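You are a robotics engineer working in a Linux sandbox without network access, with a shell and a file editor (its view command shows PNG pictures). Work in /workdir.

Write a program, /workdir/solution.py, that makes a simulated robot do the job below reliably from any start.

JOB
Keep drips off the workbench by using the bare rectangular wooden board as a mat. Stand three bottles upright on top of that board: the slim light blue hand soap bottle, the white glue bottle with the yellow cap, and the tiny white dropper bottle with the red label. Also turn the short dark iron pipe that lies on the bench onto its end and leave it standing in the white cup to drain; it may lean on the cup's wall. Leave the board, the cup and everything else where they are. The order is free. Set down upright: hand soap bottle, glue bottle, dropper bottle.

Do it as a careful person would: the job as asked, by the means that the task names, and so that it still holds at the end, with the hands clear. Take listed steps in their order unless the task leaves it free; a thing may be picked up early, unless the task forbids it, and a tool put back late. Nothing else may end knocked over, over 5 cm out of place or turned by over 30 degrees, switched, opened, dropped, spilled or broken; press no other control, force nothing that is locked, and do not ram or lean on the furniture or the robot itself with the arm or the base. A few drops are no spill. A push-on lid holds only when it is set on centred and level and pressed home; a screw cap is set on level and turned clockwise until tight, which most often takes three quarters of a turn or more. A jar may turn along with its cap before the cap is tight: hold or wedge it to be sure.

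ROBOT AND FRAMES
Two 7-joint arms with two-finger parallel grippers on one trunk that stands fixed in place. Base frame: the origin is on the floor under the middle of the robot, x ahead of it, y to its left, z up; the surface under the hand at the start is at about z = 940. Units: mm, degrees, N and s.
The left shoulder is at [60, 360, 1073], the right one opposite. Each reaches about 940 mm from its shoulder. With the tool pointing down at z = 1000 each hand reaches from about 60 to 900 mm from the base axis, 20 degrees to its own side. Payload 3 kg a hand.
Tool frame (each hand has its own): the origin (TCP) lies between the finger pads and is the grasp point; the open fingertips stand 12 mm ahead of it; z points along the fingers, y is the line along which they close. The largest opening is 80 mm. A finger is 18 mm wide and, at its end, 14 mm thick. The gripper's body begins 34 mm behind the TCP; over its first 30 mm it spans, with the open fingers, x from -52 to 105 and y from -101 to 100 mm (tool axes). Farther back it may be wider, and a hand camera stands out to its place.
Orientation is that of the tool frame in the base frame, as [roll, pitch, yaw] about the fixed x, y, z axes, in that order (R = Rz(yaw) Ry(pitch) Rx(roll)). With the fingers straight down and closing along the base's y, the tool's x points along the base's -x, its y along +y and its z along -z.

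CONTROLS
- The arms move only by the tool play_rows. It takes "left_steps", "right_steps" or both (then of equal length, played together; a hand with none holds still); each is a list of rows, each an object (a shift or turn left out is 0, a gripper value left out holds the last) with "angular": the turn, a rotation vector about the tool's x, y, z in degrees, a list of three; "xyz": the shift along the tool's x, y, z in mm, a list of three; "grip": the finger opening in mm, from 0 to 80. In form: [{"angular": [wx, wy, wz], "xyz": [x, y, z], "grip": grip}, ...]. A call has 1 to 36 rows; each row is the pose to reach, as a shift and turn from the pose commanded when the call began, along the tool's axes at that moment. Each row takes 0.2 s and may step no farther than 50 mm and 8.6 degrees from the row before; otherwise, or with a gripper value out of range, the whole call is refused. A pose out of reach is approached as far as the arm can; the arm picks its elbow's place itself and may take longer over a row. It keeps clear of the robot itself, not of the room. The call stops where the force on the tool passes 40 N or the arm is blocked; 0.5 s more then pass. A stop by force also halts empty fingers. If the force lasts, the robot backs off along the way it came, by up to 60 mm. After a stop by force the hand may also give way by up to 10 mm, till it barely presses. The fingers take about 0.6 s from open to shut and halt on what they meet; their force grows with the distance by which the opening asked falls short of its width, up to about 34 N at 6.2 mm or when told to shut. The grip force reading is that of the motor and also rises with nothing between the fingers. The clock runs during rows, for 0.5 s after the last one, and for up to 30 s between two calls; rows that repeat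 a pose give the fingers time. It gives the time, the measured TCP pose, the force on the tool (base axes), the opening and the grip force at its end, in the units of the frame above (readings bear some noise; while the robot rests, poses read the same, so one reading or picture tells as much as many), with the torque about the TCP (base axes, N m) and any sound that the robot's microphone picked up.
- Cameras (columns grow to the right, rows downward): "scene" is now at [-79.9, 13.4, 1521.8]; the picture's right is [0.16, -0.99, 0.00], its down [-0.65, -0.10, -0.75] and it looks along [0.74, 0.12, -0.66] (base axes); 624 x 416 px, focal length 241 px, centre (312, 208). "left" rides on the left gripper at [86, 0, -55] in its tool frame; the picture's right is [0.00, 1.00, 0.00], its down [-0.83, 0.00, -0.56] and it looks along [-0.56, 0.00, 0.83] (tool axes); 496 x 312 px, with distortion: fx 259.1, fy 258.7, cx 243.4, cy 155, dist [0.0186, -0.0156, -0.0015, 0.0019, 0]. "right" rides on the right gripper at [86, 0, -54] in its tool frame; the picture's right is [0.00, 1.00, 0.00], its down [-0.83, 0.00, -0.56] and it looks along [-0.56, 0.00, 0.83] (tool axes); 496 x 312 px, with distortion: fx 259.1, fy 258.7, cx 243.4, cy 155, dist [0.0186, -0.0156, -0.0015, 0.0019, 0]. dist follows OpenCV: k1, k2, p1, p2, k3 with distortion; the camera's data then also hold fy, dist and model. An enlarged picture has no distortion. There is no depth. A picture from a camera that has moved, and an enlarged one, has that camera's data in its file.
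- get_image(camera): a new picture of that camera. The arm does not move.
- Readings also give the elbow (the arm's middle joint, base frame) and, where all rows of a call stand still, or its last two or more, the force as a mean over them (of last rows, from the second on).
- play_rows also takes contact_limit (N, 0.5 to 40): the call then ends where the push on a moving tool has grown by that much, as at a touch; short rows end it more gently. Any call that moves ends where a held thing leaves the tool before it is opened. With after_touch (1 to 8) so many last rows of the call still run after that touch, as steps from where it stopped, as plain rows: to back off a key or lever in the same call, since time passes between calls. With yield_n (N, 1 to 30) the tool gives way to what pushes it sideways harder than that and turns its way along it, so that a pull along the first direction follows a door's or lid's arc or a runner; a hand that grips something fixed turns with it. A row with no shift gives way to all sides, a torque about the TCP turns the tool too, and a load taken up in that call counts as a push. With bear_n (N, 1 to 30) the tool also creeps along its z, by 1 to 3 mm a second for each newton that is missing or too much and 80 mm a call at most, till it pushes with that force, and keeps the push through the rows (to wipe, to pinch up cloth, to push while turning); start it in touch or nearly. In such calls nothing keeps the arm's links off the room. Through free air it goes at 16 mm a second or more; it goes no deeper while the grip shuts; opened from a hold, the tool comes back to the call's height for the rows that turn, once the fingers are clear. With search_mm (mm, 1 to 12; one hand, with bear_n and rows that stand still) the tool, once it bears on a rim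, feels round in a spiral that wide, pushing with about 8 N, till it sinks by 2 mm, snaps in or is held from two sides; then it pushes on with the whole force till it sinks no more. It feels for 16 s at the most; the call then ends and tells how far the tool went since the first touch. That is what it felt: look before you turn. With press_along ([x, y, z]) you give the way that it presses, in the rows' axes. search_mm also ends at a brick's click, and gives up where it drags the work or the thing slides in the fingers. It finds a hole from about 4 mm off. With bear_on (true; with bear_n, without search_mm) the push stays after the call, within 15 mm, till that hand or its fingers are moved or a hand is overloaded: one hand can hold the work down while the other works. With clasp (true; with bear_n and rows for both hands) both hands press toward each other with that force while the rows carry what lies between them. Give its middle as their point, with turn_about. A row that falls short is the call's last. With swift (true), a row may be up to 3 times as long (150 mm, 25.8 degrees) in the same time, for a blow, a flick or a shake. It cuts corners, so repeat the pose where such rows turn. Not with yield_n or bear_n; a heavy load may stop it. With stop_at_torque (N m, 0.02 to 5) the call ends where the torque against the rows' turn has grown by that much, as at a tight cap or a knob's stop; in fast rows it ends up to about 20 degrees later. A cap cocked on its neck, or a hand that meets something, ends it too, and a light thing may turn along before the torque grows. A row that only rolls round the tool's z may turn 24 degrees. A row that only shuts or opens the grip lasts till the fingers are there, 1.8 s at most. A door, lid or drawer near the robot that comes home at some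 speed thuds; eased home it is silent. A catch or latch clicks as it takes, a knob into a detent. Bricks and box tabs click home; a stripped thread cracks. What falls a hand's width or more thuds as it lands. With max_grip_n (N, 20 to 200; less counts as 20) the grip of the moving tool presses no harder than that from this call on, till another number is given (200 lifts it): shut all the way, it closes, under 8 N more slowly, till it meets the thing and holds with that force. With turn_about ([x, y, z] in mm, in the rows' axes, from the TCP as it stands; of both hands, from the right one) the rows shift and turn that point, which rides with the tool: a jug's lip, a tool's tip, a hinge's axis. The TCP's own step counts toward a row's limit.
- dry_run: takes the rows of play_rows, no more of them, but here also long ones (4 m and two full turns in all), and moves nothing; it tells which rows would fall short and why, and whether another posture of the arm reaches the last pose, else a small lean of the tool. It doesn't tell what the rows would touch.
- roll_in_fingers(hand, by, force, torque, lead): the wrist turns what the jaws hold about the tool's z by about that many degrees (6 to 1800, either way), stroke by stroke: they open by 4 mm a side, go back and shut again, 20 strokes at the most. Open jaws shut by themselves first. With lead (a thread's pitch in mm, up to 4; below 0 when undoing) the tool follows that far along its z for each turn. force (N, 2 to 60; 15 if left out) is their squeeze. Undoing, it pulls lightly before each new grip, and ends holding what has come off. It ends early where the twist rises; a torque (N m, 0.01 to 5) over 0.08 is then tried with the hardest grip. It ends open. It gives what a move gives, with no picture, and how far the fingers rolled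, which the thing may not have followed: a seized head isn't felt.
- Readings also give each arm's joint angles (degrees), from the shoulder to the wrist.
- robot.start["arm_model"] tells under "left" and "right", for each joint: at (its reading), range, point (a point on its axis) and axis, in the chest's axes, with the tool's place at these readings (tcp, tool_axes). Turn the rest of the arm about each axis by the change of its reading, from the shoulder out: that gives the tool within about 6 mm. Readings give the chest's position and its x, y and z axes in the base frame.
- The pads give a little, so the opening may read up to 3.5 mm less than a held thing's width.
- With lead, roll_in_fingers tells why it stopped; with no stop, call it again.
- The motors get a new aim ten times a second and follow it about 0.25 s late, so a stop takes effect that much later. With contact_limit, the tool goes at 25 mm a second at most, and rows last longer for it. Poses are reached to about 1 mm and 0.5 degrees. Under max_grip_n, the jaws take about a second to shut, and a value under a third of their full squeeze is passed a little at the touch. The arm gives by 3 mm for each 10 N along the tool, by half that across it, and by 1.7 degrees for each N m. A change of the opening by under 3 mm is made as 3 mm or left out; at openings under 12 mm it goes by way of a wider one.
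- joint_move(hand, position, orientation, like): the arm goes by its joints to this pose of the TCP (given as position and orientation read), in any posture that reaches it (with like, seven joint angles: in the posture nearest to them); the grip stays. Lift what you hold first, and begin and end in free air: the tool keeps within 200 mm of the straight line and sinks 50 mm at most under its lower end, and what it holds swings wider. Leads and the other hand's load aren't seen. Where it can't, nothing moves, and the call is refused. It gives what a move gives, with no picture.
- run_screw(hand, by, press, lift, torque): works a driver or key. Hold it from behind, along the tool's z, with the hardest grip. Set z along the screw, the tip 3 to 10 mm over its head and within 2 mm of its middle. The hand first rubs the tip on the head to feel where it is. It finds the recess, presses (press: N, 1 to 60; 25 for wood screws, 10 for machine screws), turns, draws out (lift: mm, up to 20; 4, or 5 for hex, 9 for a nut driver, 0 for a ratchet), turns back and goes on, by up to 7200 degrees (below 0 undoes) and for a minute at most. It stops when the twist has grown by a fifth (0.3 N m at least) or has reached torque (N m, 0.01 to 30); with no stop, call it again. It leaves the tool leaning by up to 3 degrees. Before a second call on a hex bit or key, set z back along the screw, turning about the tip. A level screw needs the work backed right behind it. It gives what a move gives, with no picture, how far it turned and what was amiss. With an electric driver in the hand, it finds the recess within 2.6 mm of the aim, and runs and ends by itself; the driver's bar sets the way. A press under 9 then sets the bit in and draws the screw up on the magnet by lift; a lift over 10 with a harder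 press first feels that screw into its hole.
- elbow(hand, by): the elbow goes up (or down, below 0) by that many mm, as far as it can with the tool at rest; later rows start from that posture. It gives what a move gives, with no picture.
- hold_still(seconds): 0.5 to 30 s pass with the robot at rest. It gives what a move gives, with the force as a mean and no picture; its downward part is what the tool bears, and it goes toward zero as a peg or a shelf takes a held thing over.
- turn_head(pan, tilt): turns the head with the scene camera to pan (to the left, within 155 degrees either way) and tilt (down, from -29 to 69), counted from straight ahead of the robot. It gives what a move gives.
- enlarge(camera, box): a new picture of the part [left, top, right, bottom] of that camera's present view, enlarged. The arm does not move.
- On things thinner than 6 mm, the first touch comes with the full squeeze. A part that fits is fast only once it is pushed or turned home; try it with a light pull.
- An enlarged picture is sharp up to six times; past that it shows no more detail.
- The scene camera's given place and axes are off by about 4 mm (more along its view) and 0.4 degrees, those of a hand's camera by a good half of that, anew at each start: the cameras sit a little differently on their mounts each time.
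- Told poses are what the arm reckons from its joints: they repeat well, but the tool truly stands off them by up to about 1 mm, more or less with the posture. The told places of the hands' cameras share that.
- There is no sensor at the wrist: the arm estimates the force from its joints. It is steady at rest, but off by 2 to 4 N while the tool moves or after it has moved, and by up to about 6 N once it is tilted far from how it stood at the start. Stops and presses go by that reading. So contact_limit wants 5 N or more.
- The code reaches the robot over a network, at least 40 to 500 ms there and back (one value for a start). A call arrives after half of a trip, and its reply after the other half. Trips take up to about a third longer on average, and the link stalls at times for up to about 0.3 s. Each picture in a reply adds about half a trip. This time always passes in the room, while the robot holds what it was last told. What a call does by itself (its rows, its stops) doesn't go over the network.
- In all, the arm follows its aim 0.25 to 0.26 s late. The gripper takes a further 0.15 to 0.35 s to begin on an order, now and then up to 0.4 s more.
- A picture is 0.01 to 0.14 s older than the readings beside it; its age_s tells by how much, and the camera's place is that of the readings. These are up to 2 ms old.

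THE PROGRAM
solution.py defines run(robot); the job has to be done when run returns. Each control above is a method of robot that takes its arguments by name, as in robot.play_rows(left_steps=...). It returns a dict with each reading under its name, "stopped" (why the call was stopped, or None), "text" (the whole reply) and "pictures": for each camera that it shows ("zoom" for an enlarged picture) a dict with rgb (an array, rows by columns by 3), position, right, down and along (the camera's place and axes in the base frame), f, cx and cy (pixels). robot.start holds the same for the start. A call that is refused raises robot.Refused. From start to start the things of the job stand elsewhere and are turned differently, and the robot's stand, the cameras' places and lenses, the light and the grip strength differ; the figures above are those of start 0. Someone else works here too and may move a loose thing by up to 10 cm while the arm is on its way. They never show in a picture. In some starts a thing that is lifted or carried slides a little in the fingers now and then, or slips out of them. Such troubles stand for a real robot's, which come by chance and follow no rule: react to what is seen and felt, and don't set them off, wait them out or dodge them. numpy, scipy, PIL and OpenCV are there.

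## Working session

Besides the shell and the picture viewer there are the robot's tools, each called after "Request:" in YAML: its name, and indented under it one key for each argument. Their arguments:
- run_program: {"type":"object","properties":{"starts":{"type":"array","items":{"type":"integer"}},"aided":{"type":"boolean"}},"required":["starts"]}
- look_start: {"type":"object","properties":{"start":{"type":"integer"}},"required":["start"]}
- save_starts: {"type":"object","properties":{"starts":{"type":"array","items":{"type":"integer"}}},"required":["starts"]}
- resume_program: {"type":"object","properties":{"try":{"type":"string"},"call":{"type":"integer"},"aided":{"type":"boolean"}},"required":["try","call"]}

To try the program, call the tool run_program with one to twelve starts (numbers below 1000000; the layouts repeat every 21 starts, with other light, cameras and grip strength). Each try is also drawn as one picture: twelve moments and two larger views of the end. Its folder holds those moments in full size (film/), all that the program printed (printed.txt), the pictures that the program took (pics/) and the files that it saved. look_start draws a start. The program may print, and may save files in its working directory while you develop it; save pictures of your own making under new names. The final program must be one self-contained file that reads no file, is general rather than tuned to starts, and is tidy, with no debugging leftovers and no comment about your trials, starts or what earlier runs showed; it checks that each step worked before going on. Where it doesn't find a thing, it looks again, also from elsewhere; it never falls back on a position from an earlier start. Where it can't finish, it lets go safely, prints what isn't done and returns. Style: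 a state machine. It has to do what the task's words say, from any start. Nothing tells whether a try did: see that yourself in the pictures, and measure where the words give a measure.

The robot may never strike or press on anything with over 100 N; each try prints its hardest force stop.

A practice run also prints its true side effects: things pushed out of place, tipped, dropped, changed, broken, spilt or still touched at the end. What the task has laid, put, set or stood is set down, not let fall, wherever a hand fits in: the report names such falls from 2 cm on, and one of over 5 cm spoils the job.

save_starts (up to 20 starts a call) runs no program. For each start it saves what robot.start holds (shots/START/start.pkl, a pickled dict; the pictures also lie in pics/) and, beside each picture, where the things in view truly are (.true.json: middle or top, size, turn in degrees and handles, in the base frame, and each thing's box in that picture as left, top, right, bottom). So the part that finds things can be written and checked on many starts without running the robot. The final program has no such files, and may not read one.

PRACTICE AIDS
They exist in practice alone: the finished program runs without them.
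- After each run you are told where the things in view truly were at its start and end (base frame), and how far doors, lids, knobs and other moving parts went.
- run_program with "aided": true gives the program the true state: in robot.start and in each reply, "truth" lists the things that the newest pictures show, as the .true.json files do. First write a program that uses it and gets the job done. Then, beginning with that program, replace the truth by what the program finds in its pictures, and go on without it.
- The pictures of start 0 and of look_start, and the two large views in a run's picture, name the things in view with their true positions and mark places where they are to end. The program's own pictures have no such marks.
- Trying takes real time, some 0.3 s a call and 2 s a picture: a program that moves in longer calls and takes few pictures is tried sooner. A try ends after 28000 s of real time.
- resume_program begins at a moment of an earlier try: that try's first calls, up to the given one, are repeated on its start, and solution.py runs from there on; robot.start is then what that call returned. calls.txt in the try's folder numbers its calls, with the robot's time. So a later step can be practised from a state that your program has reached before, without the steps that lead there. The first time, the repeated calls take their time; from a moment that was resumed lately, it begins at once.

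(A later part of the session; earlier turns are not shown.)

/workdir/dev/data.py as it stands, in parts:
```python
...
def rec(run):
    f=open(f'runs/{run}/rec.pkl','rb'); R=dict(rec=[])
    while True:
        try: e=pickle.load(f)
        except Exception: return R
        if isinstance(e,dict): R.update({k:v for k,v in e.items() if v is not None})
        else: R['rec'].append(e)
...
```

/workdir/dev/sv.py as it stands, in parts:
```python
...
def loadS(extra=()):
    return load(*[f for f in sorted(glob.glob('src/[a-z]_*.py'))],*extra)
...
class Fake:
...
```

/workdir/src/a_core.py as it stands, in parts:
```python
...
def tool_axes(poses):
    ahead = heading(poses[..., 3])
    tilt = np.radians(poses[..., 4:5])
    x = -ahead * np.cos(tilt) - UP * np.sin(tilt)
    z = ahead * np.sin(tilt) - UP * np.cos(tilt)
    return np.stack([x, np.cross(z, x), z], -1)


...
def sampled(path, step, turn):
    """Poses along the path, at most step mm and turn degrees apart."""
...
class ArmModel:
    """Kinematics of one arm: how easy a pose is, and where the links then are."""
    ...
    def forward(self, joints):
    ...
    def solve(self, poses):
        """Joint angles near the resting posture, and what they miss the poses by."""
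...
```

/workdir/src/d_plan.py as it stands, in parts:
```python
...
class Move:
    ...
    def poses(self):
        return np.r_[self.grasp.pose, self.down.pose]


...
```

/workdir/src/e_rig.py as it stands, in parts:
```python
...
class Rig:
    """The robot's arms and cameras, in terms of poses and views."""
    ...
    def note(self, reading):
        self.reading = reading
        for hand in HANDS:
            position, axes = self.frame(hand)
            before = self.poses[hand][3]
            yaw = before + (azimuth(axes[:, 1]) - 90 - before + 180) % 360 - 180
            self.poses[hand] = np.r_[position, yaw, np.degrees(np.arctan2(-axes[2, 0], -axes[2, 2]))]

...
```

```bash
cd /workdir; ls; ls dev; cat dev/build.sh dev/spy.py dev/brief.py dev/data.py dev/ed.py
```

```text
cache
dev
pics
runs
shots
solution.py
src
start0
base.py
brief.py
build.sh
caltest.py
colstat.py
crops.py
data.py
ed.py
edge.py
findsum.py
findtest.py
fuse0.py
geo.py
looktest.py
m1.png
m2.png
maps.py
mc.py
mont.py
offline.py
par.sh
plantest.py
pool.py
poolstat.py
spy.py
stereo0.py
summ.py
survey_only.py
sv.py
t1.py
t2.py
t3.py
t4.py
t5.py
t6.py
t7.py
world.py
#!/bin/bash
# usage: build.sh [spy WATCH]
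cd /workdir; cat src/[a-z]_*.py > solution.py
if [ "$1" = spy ]; then printf '\nWATCH=%s\nDROPS=%s\n' $2 ${3:-0} >> solution.py; cat dev/spy.py >> solution.py; fi
python3 -c "import ast;ast.parse(open('solution.py').read())"; wc -l solution.py


# ======================= DEV ONLY
import pickle, time, traceback
_NAMES={'hand cleaner bottle':SOAP,'wood glue bottle':GLUE,'water test dropper bottle':DROPPER,'iron pipe nipple':PIPE,'mixing cup':CUP}
_T={}; _LOG=open('log.txt','w'); _REC=[]; _J=[None]; _STATE=['']; _DROPPED=[]; _RNG=np.random.default_rng()
np.set_printoptions(precision=1,suppress=True,linewidth=220)
def _log(*a): print(*a,file=_LOG,flush=True)
_RECF=open('rec.pkl','wb')
def _keep(e): pickle.dump(e,_RECF); _RECF.flush()
def _see(r):
    for t in r.get('truth') or []:
        if t['name']=='fire starter block': continue
        o=_T.get(t['name']); _T[t['name']]=t
        if o and 'centre' in t and np.linalg.norm(np.subtract(o['centre'],t['centre']))>3:
            j=_J[0]; held=j and j.grasp and _NAMES.get(t['name']) is j.shape and _STATE[0] not in ('approach','align')
            if not held: _log('   MOVED',t['name'],o['centre'],'->',t['centre'],'yaw',o.get('yaw'),t.get('yaw'),'tilt',t.get('tilt'),'in',_STATE[0])
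class _Spy:
    def __init__(s,robot): s.r=robot; s.start=robot.start; s.Refused=robot.Refused; s.n=0; _see(robot.start)
    def __getattr__(s,k):
        def call(**kw):
            j=_J[0]
            if DROPS and k=='play_rows' and _STATE[0]=='carry' and j.goal in('board','cup') and j.shape not in _DROPPED and len(_DROPPED)<DROPS and len(kw[j.hand+'_steps'])>7 and _RNG.random()<0.7:
                rows=kw[j.hand+'_steps']; i=_RNG.integers(1,len(rows)-4); rows=[dict(x) for x in rows[:i+4]]; rows[i]['grip']=j.held_width+16; _DROPPED.append(j.shape)
                s.r.play_rows(**{j.hand+'_steps':rows}); r=s.r.play_rows(**{j.hand+'_steps':[{'grip':0},{}]}); s.n+=2
                _log('   SETBACK INJECTED at',r[j.hand+'_position'],r[j.hand+'_grip_width']); return dict(r,stopped='injected')
            r=getattr(s.r,k)(**kw); s.n+=1; _see(r)
            if k=='joint_move': _log('   SETBACK joint_move',kw['hand'],j.rig.reading[kw['hand']+'_joint angles'],r['stopped'])
            if k=='dry_run' and 'fall short' in r['text']: _log('   dry',r['text'][:300])
            if k=='play_rows':
                extra=[l for l in r['text'].split('\n') if not l.startswith(('left_','right_','chest','head','t:','truth'))]
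                if j.grasp:
                    h=j.hand; q=np.array(r[h+'_joint angles']); j.rig.note(r); p=j.rig.poses[h]
                    _log(' ',s.n,r['t'],h[0],len(kw.get(h+'_steps',[])),p,'w',r[h+'_grip_width'],'F',r[h+'_force'],'gap',Planner(j.world,j.rig.arms).link_gap(h,q[None],tuple(WORK)).round(),(r['stopped'] or '')[:70],[e[:150] for e in extra if 'sound' in e.lower() or 'heard' in e.lower()] or '')
                    if WATCH and (_STATE[0] in ('carry','release','lift') or _STATE[0]=='approach' and len(kw.get(h+'_steps',[]))>2):
                        r2=s.r.get_image(camera=h); s.n+=1; _see(r2)
                        _keep((_STATE[0]+'*',h,r2['pictures'][h],dict(r,truth=None),dict(_T),j.shape.name))
                        if j.holding:
                            t=[t for t in _T.values() if _NAMES.get(t['name']) is j.shape][0]
                            _log('     in hand: off',(np.array(t['centre'])-j.grasp.held.in_base(p).middle)@tool_axes(p),'tilt',t['tilt'],'' if any(x['name']==t['name'] for x in r2['truth']) else 'stale')
            if k=='get_image': _keep((_STATE[0],kw['camera'],r['pictures'][kw['camera']],dict(j.rig.reading,truth=None,pictures=None),dict(_T),j.surveys,j.grasp and (j.shape.name,j.goal,j.grasp.held.foot.copy(),j.grasp.held.axis.copy())))
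            return r
        return call
def _wrap(name):
    f=getattr(Job,name)
    def g(self):
        _STATE[0]=name; t=time.time(); _log(name,self.rig.robot.n)
        try: out=f(self)
        except Setback as e: _log('   SETBACK',name,str(e)[:90]); raise
        if name=='survey': _keep(dict(start=self.rig.robot.start if self.surveys==1 else None,near=self.near,mounts=self.rig.mounts,casts=self.casts))
        if name=='survey' and self.world:
            W=self.world; b=_T.get('sample board'); o=f'   SEEN front {W.front:.0f} board e{np.linalg.norm(W.board.centre-b["centre"][:2]) if b else -1:.0f}'
            for n,sh in _NAMES.items():
                t0=_T.get(n); th=W.things.get(sh)
                o+=f' {sh.name[:4]} '+('MISS' if th is None else f'e{np.linalg.norm(th.middle-t0["centre"]):.0f}' if t0 else f'{th.middle}')+('L' if th is not None and not th.upright else '')
            _log(o)
        if name=='lift' and self.goal=='back': _log('   SETBACK slid, put back')
        if name=='choose' and self.grasp: _log('   PLAN',self.shape.name[:4],self.goal,self.hand[0],self.grasp.pose.round(),round(self.grasp.cost),'->',self.down.pose.round(),round(self.down.cost),f'{time.time()-t:.0f}s')
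        return out
    g.__name__=name; setattr(Job,name,g)
for _n in 'calibrate survey choose approach align take lift carry inspect lower release withdraw recover finish'.split():
    if hasattr(Job,_n): _wrap(_n)
def run(robot):
    j=Job(_Spy(robot)); _J[0]=j
    try: j.run()
    except Exception: traceback.print_exc(); _log(traceback.format_exc())
    import resource; _log('maxrss',resource.getrusage(0).ru_maxrss>>10,'cpu',round(time.process_time()))
import sys,re,glob
for d in sys.argv[1:]:
  for f in sorted(glob.glob(f'runs/{d}*/log.txt')):
    print('==',f.split('/')[1]); last=None; st=''; w=None
    for l in open(f):
        t=l.split()
        if not l.startswith(' '):
            st=t[0] if t else ''
            if st not in 'calibrate survey choose approach align take lift carry inspect lower release withdraw recover finish'.split(): print(l.rstrip()[:200])
            if st=='take': last=None; w=None
        elif t[0] in('MOVED','SETBACK','PLAN','dry','File'): print(re.sub(r'\.0?(?=[ ,\]])','',re.sub(' +',' ',l.rstrip()))[:125])
        elif t[0]=='SEEN':
            if 'MISS' in l or max(map(int,re.findall(r' e(\d+)',l)),default=0)>6: print(l.rstrip()[2:])
        elif t[0]=='in':
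            v=[float(x) for x in re.findall(r'-?\d+\.?\d*',l.split('[')[1].split(']')[0])]
            if last is None and max(map(abs,v))>5 or last is not None and max(abs(a-b) for a,b in zip(v,last))>3.5: print('    ',st,'off',[round(x) for x in v],l.split(']')[1].strip(),'w',w0,'>',w)
            last=v
        elif t[0].isdigit():
            w0=w; w=float(re.search(r' w (\S+)',l)[1])
            if 'sound' in l.lower() or 'heard' in l.lower(): print('    ',st,l[l.rindex("['"):].rstrip()[:100])
import sys; sys.path.insert(0,'dev')
from sv import *
import functools
NM={'hand cleaner bottle':'SOAP','wood glue bottle':'GLUE','water test dropper bottle':'DROPPER','iron pipe nipple':'PIPE','mixing cup':'CUP'}
def thing(S,t):
    sh=getattr(S,NM[t['name']]); c=np.array(t['centre'],float); lo,hi=t['foot_top_z']
    if hi-lo<2*sh.radius+16 and sh is not S.CUP:
        a=S.heading(np.float64(t['yaw'])); return S.Thing(sh,np.r_[c[:2],(978 if c[2]>975 else 940)+sh.radius]-a*sh.length/2,a)
    return S.Thing(sh,np.r_[c[:2],c[2]-sh.length/2])
@functools.lru_cache(2)
def rec(run):
    f=open(f'runs/{run}/rec.pkl','rb'); R=dict(rec=[])
    while True:
        try: e=pickle.load(f)
        except Exception: return R
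        if isinstance(e,dict): R.update({k:v for k,v in e.items() if v is not None})
        else: R['rec'].append(e)
def view(S,R,e):
    f=Fake(R['start']); rig=S.Rig(f); rig.mounts=R['mounts']; rig.note(e[3]); f.pic=e[2]; return rig.look(e[1]),rig
def keys(run): return [f'{run}:{n}' for n in sorted({e[5] for e in rec(run)['rec'] if e[0]=='survey'})]
def load_key(S,key):
    if key[0]=='s':
        o,V,rig=survey(S,int(key[1:])); T=o['truth']; near=o['xe']
    else:
        run,n=key.split(':'); R=rec(run); E=[e for e in R['rec'] if e[0]=='survey' and e[5]==int(n)]
        V=[view(S,R,e)[0] for e in E]; T=E[-1][4]; near=R['near']; c=f'cache/z{run}_{n}.pkl'
        if os.path.exists(c):
            for v,z in zip(V,pickle.load(open(c,'rb'))): v.surface=z.astype('f4')/32
        else:
            for h in S.HANDS: S.measure_surfaces([v for v in V if v.camera==h])
            pickle.dump(np.array([np.rint(v.surface*32) for v in V]).astype('u2'),open(c,'wb'))
    casts={}
    for h in S.HANDS:
        vs=[v for v in V if v.camera==h]; casts[h]=S.colour_cast(vs)
        for v in vs: S.sort_colours(v,casts[h])
    V=sorted(V,key=lambda v:v.camera)
    b=T['sample board']
    return V,T,near,S.Board(np.array(b['centre'][:2],float),b['yaw']),{getattr(S,NM[n]):thing(S,t) for n,t in T.items() if n in NM},casts
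if __name__=='__main__':
    S=loadS()
    for run in sys.argv[1:]:
        for k in keys(run): load_key(S,k); print(k,flush=True)
def sub(f,a,b):
    f='src/'+f+'.py' if '/' not in f else f
    s=open(f).read(); assert s.count(a)==1,(f,a,s.count(a)); open(f,'w').write(s.replace(a,b))
def cut(f,a,b,new):
    f='src/'+f+'.py' if '/' not in f else f
    s=open(f).read(); i=s.index(a); j=s.index(b,i) if b else len(s); open(f,'w').write(s[:i]+new+s[j:])
```

```bash
cd /workdir && cat dev/plantest.py dev/mc.py dev/world.py dev/t5.py; ls tries 2>/dev/null | tail -30; ls cache | head -100
```

```text
import sys; sys.path.insert(0,'dev')
from world import *
S=loadS()
if __name__=='__main__':
  for s in sys.argv[1:]:
    W,arms,xe,T=world(S,s,'REDO' in os.environ)
    t=time.time(); out=f'{s[-9:]}:'
    ax,ay=T["drain auger box"]["centre"][:2]
    todo=[x for x in S.WORK if not S.is_placed(W,x)]; n=0
    while todo and n<8:
        n+=1
        M=next((x for ms in S.next_moves(W,arms,todo,()) for x in S.Planner(W,arms).carried(ms)),None)
        if M is None: W=W.slimmed(); out+=' SLIM'; M=next((x for ms in S.next_moves(W,arms,todo,()) for x in S.Planner(W,arms).carried(ms)),None)
        if M is None: out+=' STUCK '+str([x.name for x in todo]); break
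        m=M[0]; g,d=m.grasp,m.down; sh=g.held.shape
        out+=f' {sh.name[:4]}>{m.goal} {g.hand[0]} {g.cost:.0f}+{d.cost:.0f} y{g.pose[3]:.0f} t{g.pose[4]:.0f}>{d.pose[4]:.0f}'
        if m.goal in('end','open'): out+=f' @{d.pose[0]:.0f},{d.pose[1]:.0f},{g.held.in_base(d.pose).foot[2]:.0f} d{np.linalg.norm((d.pose-g.pose)[:2]):.0f}'
        P=S.Planner(W,arms); park=np.array([max(xe+60,350),430*S.SIDE[g.hand],1310,0,5.])
        r1=P.route(g.hand,park,S.backed(g.pose,70),g.opening); r2=P.route(g.hand,S.shifted(g.pose,[0,0,S.LIFT]),S.shifted(d.pose,[0,0,d.rise]),25,g.held)
        W.things[sh]=g.held.in_base(d.pose)
        r3=P.route(g.hand,S.backed(d.pose,70),park,d.opening)
        if not(r1 and r2 and r3): out+=f' NOROUTE{bool(r1),bool(r2),bool(r3)}'
        else:
            out+=f' h{max(g.held.in_base(p).points()[:,2].min() for p in r2)-940:.0f}'
            if m.goal=='cup':
                M_=np.array([g.held.in_base(p).foot for p in r2]); k=np.abs(M_[:,1]-W.board.centre[1]).argmin(); out+=f' X{M_[k,0]-W.board.centre[0]:.0f},{M_[k,2]-940:.0f}'
            q4=arms[g.hand].solve(np.array(r1+r2+r3))[0][:,3].min()
            if q4<45: out+=f' q{q4:.0f}'
        out+='|'
        if m.goal in('board','cup'): todo.remove(sh)
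    print(out,f'{time.time()-t:.0f}s',flush=True)
import sys; sys.path.insert(0,'dev')
from world import *
S=loadS()
def step(W,arms,near):
    todo=[x for x in S.WORK if not S.is_placed(W,x)]
    for w in (W,None):
        w=w or W.slimmed()
        for ms in S.next_moves(w,arms,todo,()):
            P=S.Planner(w,arms)
            for m,way in P.carried(ms):
                park=np.array([max(near+60,350),430*S.SIDE[m.grasp.hand],1310,0,5.])
                if P.route(m.grasp.hand,park,S.backed(m.grasp.pose,70),m.grasp.opening): return m,way
def finish(W,arms,near,stop=None,limit=9):
    out=''; steps=[]
    for n in range(limit):
        if all(S.is_placed(W,x) for x in S.WORK) or stop and S.is_placed(W,stop): return out,steps,True
        r=step(W,arms,near)
        if not r: return out+' STUCK',steps,False
        m,way=r; sh=m.grasp.held.shape; steps.append((dict(W.things),m,way))
        out+=f' {sh.name[:4]}>{m.goal}{m.cost:.0f}'; W.things[sh]=m.grasp.held.in_base(m.down.pose)
    return out+' LOOP',steps,False
def plan(key):
    c=f'cache/plan{key}.pkl'; W,arms,near,T=world(S,key)
    if not os.path.exists(c):
        steps=finish(W,arms,near)[1]
        pickle.dump([({k.name:(v.foot,v.axis) for k,v in th.items()},m.grasp.held.shape.name,np.array([m.grasp.held.in_base(p).middle for p in way])) for th,m,way in steps],open(c,'wb'))
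    return W,arms,near,pickle.load(open(c,'rb'))
def case(seed):
    rng=np.random.default_rng(seed); key=f's{seed%21}'; W,arms,near,steps=plan(key); by={s.name:s for s in W.things}
    th,name,way=steps[rng.integers(len(steps))]; sh=by[name]; W.things={by[k]:S.Thing(by[k],*v) for k,v in th.items()}
    for _ in range(999):
        xy=way[rng.integers(len(way)),:2]+rng.normal(0,45,2); a=S.heading(rng.uniform(-180,180))
        t=S.Thing(sh,np.r_[xy,940+sh.radius]-a*sh.length/2,a); ins=W.board.inset(t.at(np.linspace(0,sh.heights[1],8)))
        if ins[3:5].min()>8: t.foot[2]+=38
        elif W.board.inset(t.points()).max()>0: continue
        if xy[0]>W.front+15 and W.clearance(t.points()+[0,0,12],(sh,'bench','board')).min()>1: break
    W.things[sh]=t
    return W,arms,near,sh,t,key
if __name__=='__main__':
  for a in sys.argv[1:]:
    if not a.isdigit():
        W,arms,near,T=world(S,a); print(a,finish(W,arms,near)[0],flush=True); continue
    t0=time.time(); W,arms,near,sh,t,key=case(int(a)); placed=''.join(x.name[0] for x in S.WORK if S.is_placed(W,x))
    out,_,ok=finish(W,arms,near,sh,7); m=t.middle
    print(a,'OK ' if ok else 'BAD',sh.name[:4],f'{m[0]-W.front:.0f},{m[1]:.0f},{m[2]-940:.0f} y{S.azimuth(t.axis):.0f} in{W.board.inset(m):.0f} [{placed}]',out,f'{time.time()-t0:.0f}s',flush=True)
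import sys; sys.path.insert(0,'dev')
from data import *
def world(S,key,redo=False):
    c=f'cache/w{key.replace(":","_")}.pkl'
    start=rec(key.split(':')[0])['start'] if key[0]!='s' else pickle.load(open(path(int(key[1:]))+'/survey.pkl','rb'))['start']
    if redo or not os.path.exists(c):
        V,T,near,b,th,casts=load_key(S,key)
        relief=S.HeightMap(np.array([near,-700.]),np.zeros((170,350),'f4')); relief.fuse(V); fr=relief.front_edge(V)
        C=S.clutter_map(relief,V,fr,b,list(th.values()))
        pickle.dump((C.origin,C.heights,fr,T,near),open(c,'wb'))
    org,H,fr,T,near=pickle.load(open(c,'rb')); b=T['sample board']
    th={getattr(S,NM[n]):thing(S,t) for n,t in T.items() if n in NM}
    return S.World(S.HeightMap(org,H),fr,S.Board(np.array(b['centre'][:2],float),b['yaw']),th),{h:S.ArmModel(h,start) for h in S.HANDS},near,T
if __name__=='__main__':
    S=loadS(); ims=[]
    for k in sys.argv[1:]:
        W,arms,near,T=world(S,k,True); ims.append(show(W.clutter,T,3))
    mont(ims[:4],2 if len(ims)>1 else 1,'dev/m1.png',0.8 if len(ims)>1 else 1.3,labels=sys.argv[1:])
import sys; sys.path.insert(0,'dev')
from world import *
S=loadS(); np.set_printoptions(precision=0,suppress=True,linewidth=200)
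def boxd(t,P):
    a=np.radians(t['yaw']); R=np.array([[np.cos(a),np.sin(a),0],[-np.sin(a),np.cos(a),0],[0,0,1]])
    lo,hi=t['foot_top_z']; c=np.r_[t['centre'][:2],(lo+hi)/2]; h=np.r_[np.array(t['size'][:2])/2,(hi-lo)/2]
    if any(k in t['name'] for k in ('can','bottle','torch')):
        q=np.stack([np.linalg.norm((P-c)[...,:2],axis=-1)-h[1],np.abs(P[...,2]-c[2])-h[2]],-1)
    else: q=np.abs((P-c)@R.T)-h
    return np.linalg.norm(np.maximum(q,0),axis=-1)+np.minimum(q.max(-1),0)
def true_gap(T,P):
    return np.min([boxd(t,P) for n,t in T.items() if t.get('size') and 'foot_top_z' in t and n not in NM and n!='sample board'],0)
if __name__=='__main__':
  for key in sys.argv[1:]:
    W,arms,near,T=world(S,key,key[0]!='s'); W=W.keeping((S.SOAP,)); P=S.Planner(W,arms); th=W.things[S.SOAP]
    poses,cost=P.upright_grasps('left',th,True); arm=P.arm_cost('left',poses,(S.SOAP,)); ok=np.isfinite(arm); poses,cost,arm=poses[ok],cost[ok],arm[ok]
    loc=S.hand_points(38.2); st=np.stack([poses,S.backed(poses,35),S.shifted(poses,45*S.UP)],1); X=S.to_base(st,loc)
    g=W.clearance(X,(S.SOAP,)).min((1,2)); tg=true_gap(T,X).min((1,2))
    print(key,len(poses))
    for order in (-g,-tg):
        for i in np.argsort(order)[:5]: print('  ',poses[i],'hold',cost[i].round(),'arm',arm[i].round(),'map',g[i].round(1),'true',tg[i].round(1))
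        print()
c0.pkl
c1.pkl
c10.pkl
c11.pkl
c12.pkl
c13.pkl
c14.pkl
c15.pkl
c16.pkl
c17.pkl
c18.pkl
c19.pkl
c2.pkl
c20.pkl
c3.pkl
c4.pkl
c5.pkl
c6.pkl
c7.pkl
c8.pkl
c9.pkl
plans0.pkl
plans1.pkl
plans10.pkl
plans11.pkl
plans12.pkl
plans13.pkl
plans14.pkl
plans15.pkl
plans16.pkl
plans17.pkl
plans18.pkl
plans19.pkl
plans2.pkl
plans20.pkl
plans3.pkl
plans4.pkl
plans5.pkl
plans6.pkl
plans7.pkl
plans8.pkl
plans9.pkl
w010_start4_6.pkl
w011_start25_4.pkl
w011_start25_5.pkl
w011_start33_3.pkl
w011_start34_2.pkl
w013_start25_1.pkl
w013_start25_6.pkl
w013_start33_1.pkl
w013_start38_1.pkl
w013_start55_1.pkl
w013_start55_2.pkl
w014_start73_4.pkl
w014_start73_7.pkl
ws0.pkl
ws1.pkl
ws10.pkl
ws11.pkl
ws12.pkl
ws13.pkl
ws14.pkl
ws15.pkl
ws16.pkl
ws17.pkl
ws18.pkl
ws19.pkl
ws2.pkl
ws20.pkl
ws3.pkl
ws4.pkl
ws5.pkl
ws6.pkl
ws7.pkl
ws8.pkl
ws9.pkl
z0.pkl
z010_start0_1.pkl
z010_start0_2.pkl
z010_start0_3.pkl
z010_start0_4.pkl
z010_start0_5.pkl
z010_start0_6.pkl
z010_start0_7.pkl
z010_start0_8.pkl
z010_start0_9.pkl
z010_start4_1.pkl
z010_start4_2.pkl
z010_start4_3.pkl
z010_start4_4.pkl
z010_start4_5.pkl
z010_start4_6.pkl
z010_start4_7.pkl
z010_start4_8.pkl
z011_start25_4.pkl
z011_start25_5.pkl
z011_start33_3.pkl
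z011_start34_1.pkl
z011_start34_2.pkl
z011_start34_3.pkl
```

```bash
cd /workdir && ls runs | tail -20; sed -n 268,330p runs/015_start68/log.txt | cut -c1-200
```

```text
011_start34
012_start33
013_start25
013_start33
013_start38
013_start55
014_start64
014_start67
014_start73
014_start75
014_start76
014_start77
014_start80
014_start82
015_start63
015_start65
015_start68
015_start70
015_start74
015_start75
release 534
  535 873.3 l 2 [ 808.3    1.4 1143.6  -15.1   30.2] w 49.6 F [0.7, -0.7, -1.8] gap [25.]  
withdraw 535
  536 875.1 l 6 [ 774.6   10.4 1203.8  -15.2   30.2] w 49.6 F [3.8, 0.3, -1.6] gap [25.]  
  537 876.7 l 3 [ 774.2   10.1 1284.2  -14.8   30.1] w 49.6 F [1.2, 0.8, -2.8] gap [25.]  
  538 882.7 l 27 [ 526.5  430.7 1310.5   -0.3    5.2] w 49.6 F [0.3, -1.3, -2.3] gap [25.]  
  539 883.6 l 2 [ 525.4  429.7 1310.4    0.2    4.7] w 49.6 F [1.5, 0.9, -2.0] gap [25.]  
  540 885.0 l 2 [ 525.4  429.6 1310.4    0.1    4.7] w 79.6 F [1.5, 0.8, -2.0] gap [25.]  
survey 540
   SEEN front 609 board e1 hand e4 glue e1L drop e4 iron e5 cup e2
choose 577
   PLAN glue board r [ 756. -273.  959.  -93.  -10.] 10 -> [ 801. -119. 1066.   75.   80.] 5 30s
approach 578
  579 941.1 r 2 [ 524.9 -429.7 1309.7    0.     4.7] w 60.0 F [-0.1, 0.6, 1.0] gap [25.]  
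  580 942.1 r 2 [ 524.9 -429.7 1309.7    0.     4.7] w 60.0 F [-0.4, 0.6, 1.6] gap [25.]  
  581 945.9 r 16 [ 699.6 -321.5 1227.9  -70.1   -5.9] w 60.0 F [0.5, 0.1, 1.1] gap [25.]  
  582 947.6 r 6 [ 754.6 -285.3 1228.4  -93.5  -10.1] w 60.0 F [-1.6, 0.6, 0.2] gap [25.]  
  583 949.6 r 7 [ 756.5 -285.2 1028.3  -93.4  -10.1] w 60.0 F [-1.3, 0.3, -1.3] gap [25.]  
align 583
  585 950.8 r 2 [ 756.4 -285.  1027.4  -93.4  -10. ] w 60.0 F [-1.1, 0.7, -0.2] gap [25.]  
take 585
  586 954.4 r 15 [ 757.4 -273.8  959.   -93.4  -10.1] w 60.0 F [0.9, 0.8, 1.8] gap [25.]  
  587 955.8 r 2 [ 757.5 -273.5  959.3  -93.4  -10. ] w 33.6 F [1.4, 0.4, 1.2] gap [25.]  
lift 587
  588 957.4 r 5 [ 757.1 -273.5  994.1  -93.4  -10. ] w 33.6 F [-0.4, 1.0, -0.7] gap [25.]  
  589 958.3 r 2 [ 758.2 -273.2 1012.3  -93.4  -10. ] w 33.6 F [-2.6, 1.0, -0.7] gap [25.]  
carry 589
  590 959.3 r 2 [ 756.5 -272.9 1012.5  -93.4   -9.9] w 33.6 F [-0.8, 1.3, -1.0] gap [25.]  
  591 963.5 r 18 [ 694.5 -196.5 1034.   -33.4   22.1] w 33.6 F [-1.5, -1.0, -0.3] gap [25.]  
  592 967.5 r 17 [ 710.4 -145.3 1082.9   21.9   52. ] w 33.6 F [-2.4, 0.3, -0.9] gap [25.]  
  593 971.2 r 16 [ 800.8 -117.4 1112.1   75.2   79.7] w 33.6 F [-0.1, 3.6, -2.2] gap [-11.]  
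  594 972.2 r 2 [ 800.  -118.1 1106.4   75.3   80.2] w 33.6 F [-0.9, 2.7, -2.5] gap [-14.]  
lower 594
  595 975.9 r 21 [ 800.3 -118.6 1072.9   75.    80. ] w 33.6 F [0.5, 1.9, -2.4] gap [-17.] stopped in row 16 (right hand): the force on the tool passed its limit 
  596 977.5 r 7 [ 800.3 -117.8 1071.4   74.9   79.9] w 33.6 F [-0.7, 2.0, -3.2] gap [-18.] stopped in row 5 (right hand): the force on the tool changed by as muc 
release 596
  597 978.9 r 2 [ 800.  -118.3 1071.6   75.1   80. ] w 59.6 F [-0.5, 2.4, -1.8] gap [-18.]  
withdraw 597
   MOVED iron pipe nipple [673.0, -353.0, 994.0] -> [662.0, -385.0, 995.0] yaw -57.0 69.0 tilt 86 in withdraw
   MOVED mixing cup [675.0, -356.0, 987.0] -> [669.0, -373.0, 988.0] yaw -58.0 -58.0 tilt 0 in withdraw
  598 980.7 r 6 [ 782.7 -184.7 1082.3   75.    79.9] w 59.6 F [0.7, 2.3, -1.0] gap [-7.]  
  599 983.7 r 7 [ 783.3 -184.2 1302.3   75.1   79.9] w 59.6 F [0.6, 3.0, -1.0] gap [25.]  
  600 987.5 r 16 [ 605.9 -351.5 1302.5   24.    29.1] w 59.6 F [-1.0, 1.0, -0.2] gap [25.]  
  601 989.7 r 8 [ 524.9 -429.  1310.3   -0.2    4.9] w 59.6 F [-0.7, 0.4, 0.7] gap [25.]  
  602 990.6 r 2 [ 525.8 -430.6 1309.6   -0.2    4.9] w 59.6 F [-1.1, 0.5, -0.2] gap [25.]  
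  603 992.2 r 2 [ 525.7 -430.6 1309.7   -0.2    4.9] w 79.6 F [-0.9, 0.5, 0.0] gap [25.]  
survey 603
   SETBACK joint_move right [-127.8, 26.9, 135.0, 101.9, -19.4, 92.5, 8.1] None
   SEEN front 609 board e1 hand e4 glue e2 drop e4 iron e16 cup e3
choose 641
finish 641
maxrss 369 cpu 583
```

```bash
cd /workdir && grep -h "gap \[" runs/01[45]*/log.txt | sed 's/.*gap \[ *\(-\?[0-9]*\).*/\1/' | sort -n | uniq -c | head -30; grep -c joint_move runs/01[45]*/log.txt; grep -h joint_move runs/01[45]*/log.txt | head -30
```

```text
      2 -18
      1 -17
      1 -14
      1 -11
      1 -7
      2 19
      2 20
   1740 25
runs/014_start64/log.txt:1
runs/014_start67/log.txt:1
runs/014_start73/log.txt:2
runs/014_start75/log.txt:1
runs/014_start76/log.txt:2
runs/014_start77/log.txt:1
runs/014_start80/log.txt:2
runs/014_start82/log.txt:1
runs/015_start63/log.txt:1
runs/015_start65/log.txt:5
runs/015_start68/log.txt:2
runs/015_start70/log.txt:6
runs/015_start74/log.txt:1
runs/015_start75/log.txt:1
   SETBACK joint_move right [-58.8, -28.0, 35.5, 106.2, 18.0, 92.2, -24.6] None
   SETBACK joint_move right [-114.3, 45.0, 135.1, 107.2, -32.7, 100.9, 20.8] None
   SETBACK joint_move right [-66.2, -35.6, 37.1, 109.2, 23.3, 95.5, -30.5] None
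   SETBACK joint_move right [-61.0, -33.4, 34.3, 109.6, 20.9, 94.1, -28.4] None
   SETBACK joint_move left [20.2, -49.5, -17.8, 123.6, -14.3, 99.1, 4.8] None
   SETBACK joint_move right [-68.6, -33.7, 39.9, 107.1, 23.4, 94.8, -30.0] None
   SETBACK joint_move right [-132.4, 32.8, 141.1, 107.3, -21.2, 94.0, 10.0] None
   SETBACK joint_move right [-58.0, -29.6, 34.1, 107.5, 18.4, 92.7, -25.0] None
   SETBACK joint_move left [27.8, -20.9, -28.5, 103.4, -10.1, 90.0, 0.3] None
   SETBACK joint_move right [-48.8, -21.5, 30.6, 103.4, 12.5, 90.3, -18.8] None
   SETBACK joint_move left [36.2, -50.7, -25.4, 121.1, -21.5, 100.9, 13.2] None
   SETBACK joint_move right [-68.1, -42.0, 34.3, 113.2, 25.6, 98.4, -35.9] None
   SETBACK joint_move right [-65.6, -33.2, 37.8, 107.7, 22.0, 94.8, -29.1] None
   SETBACK joint_move right [-66.3, -33.7, 38.1, 108.0, 22.7, 94.7, -29.5] None
   SETBACK joint_move left [-133.0, 33.6, 141.7, 107.9, -21.2, 94.0, 9.9] None
   SETBACK joint_move right [-61.2, -31.7, 35.4, 108.3, 20.3, 93.4, -27.2] None
   SETBACK joint_move right [-59.4, -31.0, 34.3, 108.1, 19.3, 93.4, -26.6] None
   SETBACK joint_move right [-56.4, -22.1, 36.5, 102.3, 14.8, 91.1, -20.7] None
   SETBACK joint_move right [-127.8, 26.9, 135.0, 101.9, -19.4, 92.5, 8.1] None
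   SETBACK joint_move right [-112.6, 45.0, 134.3, 106.5, -33.8, 101.3, 21.1] None
   SETBACK joint_move right [-70.0, -35.1, 40.0, 107.6, 24.7, 95.9, -30.8] None
   SETBACK joint_move right [-66.1, -33.5, 37.9, 108.0, 22.7, 94.7, -29.7] None
   SETBACK joint_move right [-69.8, -34.9, 39.9, 107.5, 24.3, 95.5, -31.0] None
   SETBACK joint_move right [-69.3, -34.8, 39.6, 107.6, 24.4, 95.6, -30.9] None
   SETBACK joint_move right [-69.9, -35.3, 39.9, 107.8, 24.7, 95.7, -31.3] None
   SETBACK joint_move right [-66.4, -25.7, 42.8, 102.1, 19.3, 92.4, -24.1] None
   SETBACK joint_move left [19.3, -49.4, -17.4, 123.8, -13.9, 98.6, 4.3] None
```

```bash
cd /workdir && ls runs/015_start68; sed -n 586,598p runs/015_start68/calls.txt | cut -c1-300; head -5 runs/015_start68/calls.txt | cut -c1-300; du -sh runs; df -h /workdir | tail -1
```

```text
calls.txt
film
film.png
log.txt
pics
printed.txt
rec.pkl
solution.py
586 954.4 s play_rows
587 955.8 s play_rows
588 957.4 s play_rows
589 958.3 s play_rows
590 959.3 s play_rows
591 963.5 s play_rows
592 967.5 s play_rows
593 971.2 s play_rows
594 972.2 s play_rows
595 975.9 s play_rows
596 977.5 s play_rows
597 978.9 s play_rows
598 980.7 s play_rows
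1 1.2 s play_rows
2 1.2 s get_image
3 1.4 s get_image
4 4.0 s play_rows
5 4.1 s get_image
3.9G	runs
/dev/vda        252G  5.8G   76G   8% /
```

```bash
cd /workdir && export OMP_NUM_THREADS=1 OPENBLAS_NUM_THREADS=1 && cat > dev/t8.py <<'E'
import sys; sys.path.insert(0,'dev')
from world import *
from scipy.spatial.transform import Rotation
S=loadS(); np.set_printoptions(precision=0,suppress=True,linewidth=200)
def track(arm,q,path,w=None):
    out=[]; q=np.array(q,float)[None]
    for p in path:
        for _ in range(3):
            tcp,axes,jp,ja=arm.forward(q)
            turn=Rotation.from_matrix(S.tool_axes(p[None])@np.swapaxes(axes,1,2)).as_rotvec()
            e=np.concatenate([(p[None,:3]-tcp)/300,turn],1)
            J=np.concatenate([np.cross(ja,tcp[:,None]-jp)/300,ja],2)
            N=np.swapaxes(J,1,2)@J+0.0005*np.eye(6)
            q=np.clip(q+np.degrees((J@np.linalg.solve(N,e[...,None]))[...,0]),arm.limits[:,0],arm.limits[:,1])
        out.append(q[0])
    return np.array(out)
R=rec('015_start68'); arms={h:S.ArmModel(h,R['start']) for h in S.HANDS}
print(arms['right'].limits.T, arms['right'].rest)
E=R['rec']
def pose(e,h):
    f=Fake(R['start']); rig=S.Rig(f); rig.note(e[3]); return rig.poses[h]
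prev=None
for e in E[-90:]:
    if e[1]!='right': continue
    p=pose(e,'right'); q=np.array(e[3]['right_joint angles'])
    s=''
    if prev is not None: s=track(arms['right'],prev[1],S.sampled([prev[0],p],10,3))[-1]
    print(e[0],p,q,'pred',s,'nom',arms['right'].solve(p[None])[0][0], np.array(e[3]['right_elbow']))
    prev=p,q
    if e[0]=='align': A=prev
path=np.array([A[0],[757.4,-273.8,959,-93.4,-10],[758,-273,1012,-93.4,-10],[694.5,-196.5,1034,-33.4,22],[710,-145,1083,22,52],[800.8,-117.4,1112,75.2,79.7],[800,-118,1072,75,80],[783,-184,1082,75,80],[783,-184,1302,75,80],[606,-351,1302,24,29],[525,-430,1310,0,5]])
q=A[1]
for a,b in zip(path,path[1:]):
    q=track(arms['right'],q,S.sampled([a,b],10,3))[-1]; n=arms['right'].solve(b[None])[0]
    print(b,q,arms['right'].forward(q[None])[2][0,3],'nom',n[0],arms['right'].forward(n)[2][0,3])
E
python3 dev/t8.py
```

```text
[[-164.  -99. -164.    6. -164.  -33. -209.]
 [ 164.   99.  164.  174.  164.  179.  119.]] [  6. -13.   5.  93.   1.  99.  11.]
survey [ 569. -265. 1310.   -0.    5.] [-17.  -9.  25.  94.   3.  90.   8.] pred  nom [ 5. -8.  6. 94. -0. 89. 10.] [  93. -333. 1397.]
survey [ 570. -375. 1310.    0.    5.] [-21. -10.  17.  96.   3.  89.  -4.] pred [-22. -10.  18.  95.   3.  89.  -4.] nom [ -8. -10.   5.  95.   1.  89.  -2.] [  89. -345. 1398.]
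survey [ 616. -375. 1309.    0.    5.] [-20.  -2.  18.  86.   1.  90.  -2.] pred [-21.  -1.  19.  86.   1.  90.  -2.] nom [-8. -1.  6. 86.  0. 90. -2.] [ 135. -360. 1391.]
survey [ 614. -265. 1310.    0.    5.] [-14.   0.  24.  84.  -1.  91.  10.] pred [-15.   0.  25.  84.  -1.  91.  10.] nom [ 4.  0.  6. 84. -1. 91. 10.] [ 141. -346. 1389.]
survey [ 615. -155. 1310.   -0.    5.] [-6.  7. 30. 76. -6. 93. 23.] pred [-6.  7. 30. 76. -6. 93. 23.] nom [15.  7.  7. 76. -3. 93. 21.] [ 175. -330. 1377.]
survey [ 660. -154. 1310.    0.    5.] [ -6.  19.  35.  62. -13.  97.  25.] pred [ -2.  19.  30.  62. -11.  97.  24.] nom [14. 17.  7. 62. -4. 97. 20.] [ 231. -330. 1350.]
survey [ 660. -266. 1311.    0.    5.] [-17.  11.  31.  72.  -7.  94.  12.] pred [-17.  11.  32.  72.  -7.  94.  13.] nom [ 3. 10.  7. 72. -2. 94. 10.] [ 196. -357. 1370.]
survey [ 660. -375. 1310.    0.    5.] [-24.   9.  26.  74.  -4.  93.   1.] pred [-25.   9.  26.  74.  -4.  93.   1.] nom [-7.  8.  6. 74. -1. 93. -1.] [ 185. -377. 1374.]
survey [ 525. -375. 1310.   -0.    5.] [-30. -20.  22. 104.   8.  90.  -8.] pred [-27. -19.  20. 104.   7.  89.  -8.] nom [ -8. -18.   5. 104.   2.  89.  -3.] [  46. -317. 1396.]
survey [ 524. -266. 1310.    0.    5.] [-25. -19.  29. 102.   9.  90.   3.] pred [-26. -19.  30. 102.   9.  90.   3.] nom [  5. -16.   5. 102.   1.  89.  10.] [  44. -308. 1395.]
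survey [ 526. -155. 1310.    0.    5.] [-21. -13.  39.  95.   7.  90.  18.] pred [-23. -13.  40.  95.   7.  90.  17.] nom [ 18. -10.   6.  95.  -1.  90.  24.] [  70. -308. 1395.]
survey [ 570. -155. 1309.    0.    5.] [-21.  -3.  42.  87.   0.  90.  21.] pred [-22.  -3.  43.  87.   0.  90.  21.] nom [16. -2.  6. 87. -2. 90. 22.] [ 121. -324. 1392.]
survey [ 570. -265. 1310.   -0.    5.] [-26. -10.  32.  94.   5.  90.   7.] pred [-27. -10.  33.  94.   5.  90.   7.] nom [ 4. -8.  6. 94. -0. 89. 11.] [  91. -326. 1396.]
survey [ 571. -376. 1310.    0.    5.] [-33. -11.  27.  95.   6.  90.  -6.] pred [-30. -11.  25.  95.   5.  90.  -5.] nom [-8. -9.  5. 95.  1. 90. -3.] [  91. -335. 1397.]
survey [ 614. -374. 1310.    0.    5.] [-32.  -2.  29.  86.   1.  90.  -2.] pred [-32.  -2.  30.  86.   1.  90.  -2.] nom [-8. -1.  6. 86.  0. 90. -2.] [ 135. -358. 1391.]
survey [ 615. -265. 1310.    0.    5.] [-25.   0.  35.  84.  -1.  91.  10.] pred [-26.   0.  36.  84.  -1.  91.  10.] nom [ 4.  0.  6. 84. -1. 91. 10.] [ 143. -346. 1389.]
survey [ 615. -155. 1310.    0.    5.] [-15.   8.  40.  76.  -7.  93.  24.] pred [-16.   8.  41.  76.  -8.  93.  24.] nom [15.  6.  7. 76. -3. 93. 21.] [ 177. -336. 1377.]
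survey [ 661. -154. 1309.    0.    5.] [-11.  20.  43.  62. -16.  98.  26.] pred [ -9.  20.  40.  62. -15.  98.  26.] nom [14. 17.  7. 62. -4. 97. 20.] [ 235. -338. 1348.]
survey [ 660. -265. 1310.    0.    5.] [-24.  12.  40.  72.  -9.  94.  14.] pred [-25.  12.  41.  72.  -9.  94.  14.] nom [ 3. 10.  7. 72. -2. 93. 10.] [ 197. -363. 1370.]
survey [ 660. -375. 1310.    0.    5.] [-31.   9.  34.  74.  -5.  93.   2.] pred [-32.  10.  35.  74.  -6.  93.   2.] nom [-7.  8.  6. 74. -1. 93. -1.] [ 186. -382. 1374.]
survey [ 525. -375. 1310.   -0.    5.] [-38. -21.  28. 104.  11.  90. -11.] pred [-36. -20.  26. 103.  10.  90. -10.] nom [ -8. -18.   5. 104.   2.  89.  -3.] [  49. -302. 1394.]
survey [ 526. -265. 1309.    0.    5.] [-36. -21.  37. 102.  13.  90.   1.] pred [-35. -21.  37. 102.  12.  90.   1.] nom [  5. -16.   5. 102.   1.  89.  11.] [  45. -288. 1391.]
survey [ 525. -155. 1311.    0.    5.] [-33. -16.  48.  95.  11.  91.  15.] pred [-34. -17.  49.  95.  11.  91.  14.] nom [ 18. -10.   6.  96.  -1.  90.  24.] [  64. -290. 1392.]
survey [ 570. -155. 1310.    0.    5.] [-34.  -4.  54.  87.   1.  91.  20.] pred [-34.  -4.  54.  87.   1.  91.  20.] nom [16. -2.  6. 87. -2. 91. 22.] [ 120. -320. 1392.]
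survey [ 569. -264. 1310.    0.    5.] [-40. -12.  44.  94.   8.  90.   4.] pred [-38. -12.  43.  94.   8.  90.   4.] nom [ 5. -8.  6. 94. -0. 89. 10.] [  89. -309. 1394.]
survey [ 570. -375. 1310.    0.    5.] [-43. -12.  35.  96.   8.  90.  -8.] pred [-44. -13.  36.  95.   8.  90.  -8.] nom [ -8. -10.   5.  96.   1.  89.  -3.] [  91. -324. 1396.]
survey [ 615. -375. 1310.    0.    5.] [-42.  -2.  39.  86.   1.  90.  -2.] pred [-42.  -2.  39.  86.   1.  90.  -3.] nom [-8. -1.  6. 86.  0. 90. -2.] [ 135. -357. 1391.]
survey [ 615. -264. 1311.   -0.    5.] [-34.   1.  44.  84.  -1.  91.  11.] pred [-35.   1.  46.  84.  -1.  91.  11.] nom [ 4.  1.  6. 84. -1. 91. 10.] [ 144. -347. 1388.]
survey [ 615. -156. 1310.   -0.    5.] [-26.  10.  54.  76. -10.  94.  26.] pred [-24.  10.  51.  76. -10.  94.  26.] nom [15.  6.  7. 76. -3. 93. 21.] [ 182. -346. 1376.]
survey [ 660. -155. 1310.    0.    5.] [-16.  23.  51.  61. -20.  99.  28.] pred [-16.  23.  52.  61. -21.  99.  28.] nom [14. 17.  7. 62. -4. 97. 20.] [ 241. -345. 1344.]
survey [ 660. -266. 1310.   -0.    5.] [-32.  13.  49.  72. -11.  94.  15.] pred [-33.  13.  51.  72. -12.  94.  15.] nom [ 3.  9.  7. 72. -2. 93. 10.] [ 198. -372. 1369.]
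survey [ 659. -374. 1310.    0.    5.] [-39.  10.  44.  74.  -7.  93.   3.] pred [-41.  11.  46.  74.  -8.  93.   3.] nom [-7.  8.  6. 74. -1. 93. -1.] [ 185. -389. 1373.]
align [ 756. -285. 1028.  -93.  -10.] [-29.  36.  43.  85. -15.  66. 107.] pred [-21.  32.  32.  85.  -7.  65. 103.] nom [-0. 29.  5. 85.  8. 65. 94.] [ 291. -425. 1295.]
survey [ 525. -374. 1310.   -0.    5.] [-12. -18.   8. 104.   3.  89.  -4.] pred [-51. -24.  37. 103.  15.  91. -14.] nom [ -8. -18.   5. 104.   2.  89.  -3.] [  43. -344. 1399.]
survey [ 525. -265. 1310.    0.    5.] [ -8. -17.  16. 102.   4.  89.   8.] pred [ -8. -17.  16. 102.   4.  89.   7.] nom [  5. -16.   5. 102.   1.  89.  10.] [  48. -335. 1398.]
survey [ 525. -155. 1310.   -0.    5.] [ -4. -11.  24.  95.   3.  90.  21.] pred [ -4. -11.  25.  95.   3.  90.  21.] nom [ 18. -10.   6.  95.  -1.  90.  24.] [  77. -327. 1397.]
survey [ 570. -155. 1310.   -0.    5.] [-4. -2. 25. 87. -1. 91. 22.] pred [-4. -2. 25. 87. -1. 91. 22.] nom [16. -2.  6. 87. -2. 91. 22.] [ 123. -329. 1392.]
survey [ 570. -265. 1311.    0.    5.] [-9. -9. 17. 94.  2. 90.  8.] pred [-9. -9. 18. 94.  2. 90.  8.] nom [ 4. -8.  6. 94. -0. 90. 10.] [  94. -340. 1397.]
survey [ 570. -375. 1310.   -0.    5.] [-13. -10.  10.  96.   2.  89.  -3.] pred [-13. -10.  10.  96.   2.  89.  -3.] nom [ -8. -10.   5.  96.   1.  89.  -2.] [  87. -352. 1398.]
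survey [ 616. -374. 1310.   -0.    5.] [-12.  -1.  11.  86.   0.  90.  -2.] pred [-13.  -1.  11.  86.   0.  90.  -1.] nom [-8. -1.  6. 86.  0. 90. -1.] [ 136. -361. 1391.]
survey [ 614. -264. 1310.    0.    5.] [-6.  0. 16. 84. -1. 91. 10.] pred [-7.  0. 17. 84. -1. 91. 10.] nom [ 4.  0.  6. 84. -1. 91. 10.] [ 142. -345. 1389.]
survey [ 615. -157. 1310.    0.    5.] [ 1.  7. 22. 76. -4. 93. 22.] pred [ 1.  7. 22. 76. -4. 93. 22.] nom [14.  6.  7. 76. -3. 93. 21.] [ 172. -327. 1378.]
survey [ 660. -155. 1310.   -0.    5.] [ 3. 18. 22. 62. -8. 97. 23.] pred [ 3. 18. 22. 61. -9. 97. 23.] nom [14. 17.  7. 62. -4. 97. 21.] [ 227. -320. 1351.]
survey [ 659. -265. 1310.    0.    5.] [-6. 10. 17. 72. -4. 94. 11.] pred [-6. 10. 18. 72. -4. 94. 11.] nom [ 4. 10.  7. 72. -2. 94. 10.] [ 194. -348. 1371.]
survey [ 661. -375. 1310.    0.    5.] [-12.   8.  12.  74.  -2.  93.  -0.] pred [-13.   8.  13.  74.  -2.  93.  -0.] nom [-7.  8.  6. 74. -1. 93. -1.] [ 186. -370. 1374.]
[ 757. -274.  959.  -93.  -10.] [-27.  40.  41.  89. -18.  58. 109.] [ 308. -428. 1275.] nom [ 1. 33.  5. 89.  8. 57. 94.] [ 300. -349. 1294.]
[ 758. -273. 1012.  -93.  -10.] [-28.  37.  43.  86. -16.  64. 108.] [ 297. -422. 1289.] nom [ 1. 30.  5. 86.  8. 63. 95.] [ 288. -350. 1306.]
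[ 694. -196. 1034.  -33.   22.] [-26.  21.  48. 108. -43.  52.  78.] [ 234. -376. 1349.] nom [  9.  14.   9. 109. -27.  45.  69.] [ 214. -322. 1359.]
[ 710. -145. 1083.   22.   52.] [-32.  20.  45. 115. -78.   0.  61.] [ 228. -396. 1351.] nom [ -1.  13.  24. 124.  21.  -9. -25.] [ 203. -330. 1365.]
[ 801. -117. 1112.   75.   80.] [-42.  99. 103.  88. -45.  38. -55.] [ 348. -510. 1041.] nom [   6.   33.    1.   85.   90.   66. -116.] [ 299. -333. 1294.]
[ 800. -118. 1072.   75.   80.] [-43.  99.  98.  90. -40.  35. -61.] [ 344. -516. 1035.] nom [   6.   35.    1.   86.   92.   66. -120.] [ 308. -332. 1283.]
[ 783. -184. 1082.   75.   80.] [-53.  99.  98.  96. -37.  38. -62.] [ 314. -561. 1034.] nom [   2.   31.   -2.   92.   91.   72. -121.] [ 292. -354. 1302.]
[ 783. -184. 1302.   75.   80.] [-46.  82. 109.  82. -31.  47. -50.] [ 330. -529. 1144.] nom [  2.  22.  -2.  78.  83.  74. -98.] [ 254. -356. 1336.]
[ 606. -351. 1302.   24.   29.] [-101.   44.  124.  110.  -37.   67.    3.] [  92. -557. 1332.] nom [ -4. -17.   1. 112.  15.  59. -32.] [  46. -357. 1399.]
[ 525. -430. 1310.    0.    5.] [-112.   36.  128.  101.  -30.   97.   16.] [  66. -519. 1358.] nom [-15. -17.   5. 103.   2.  89. -10.] [  49. -350. 1399.]
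```

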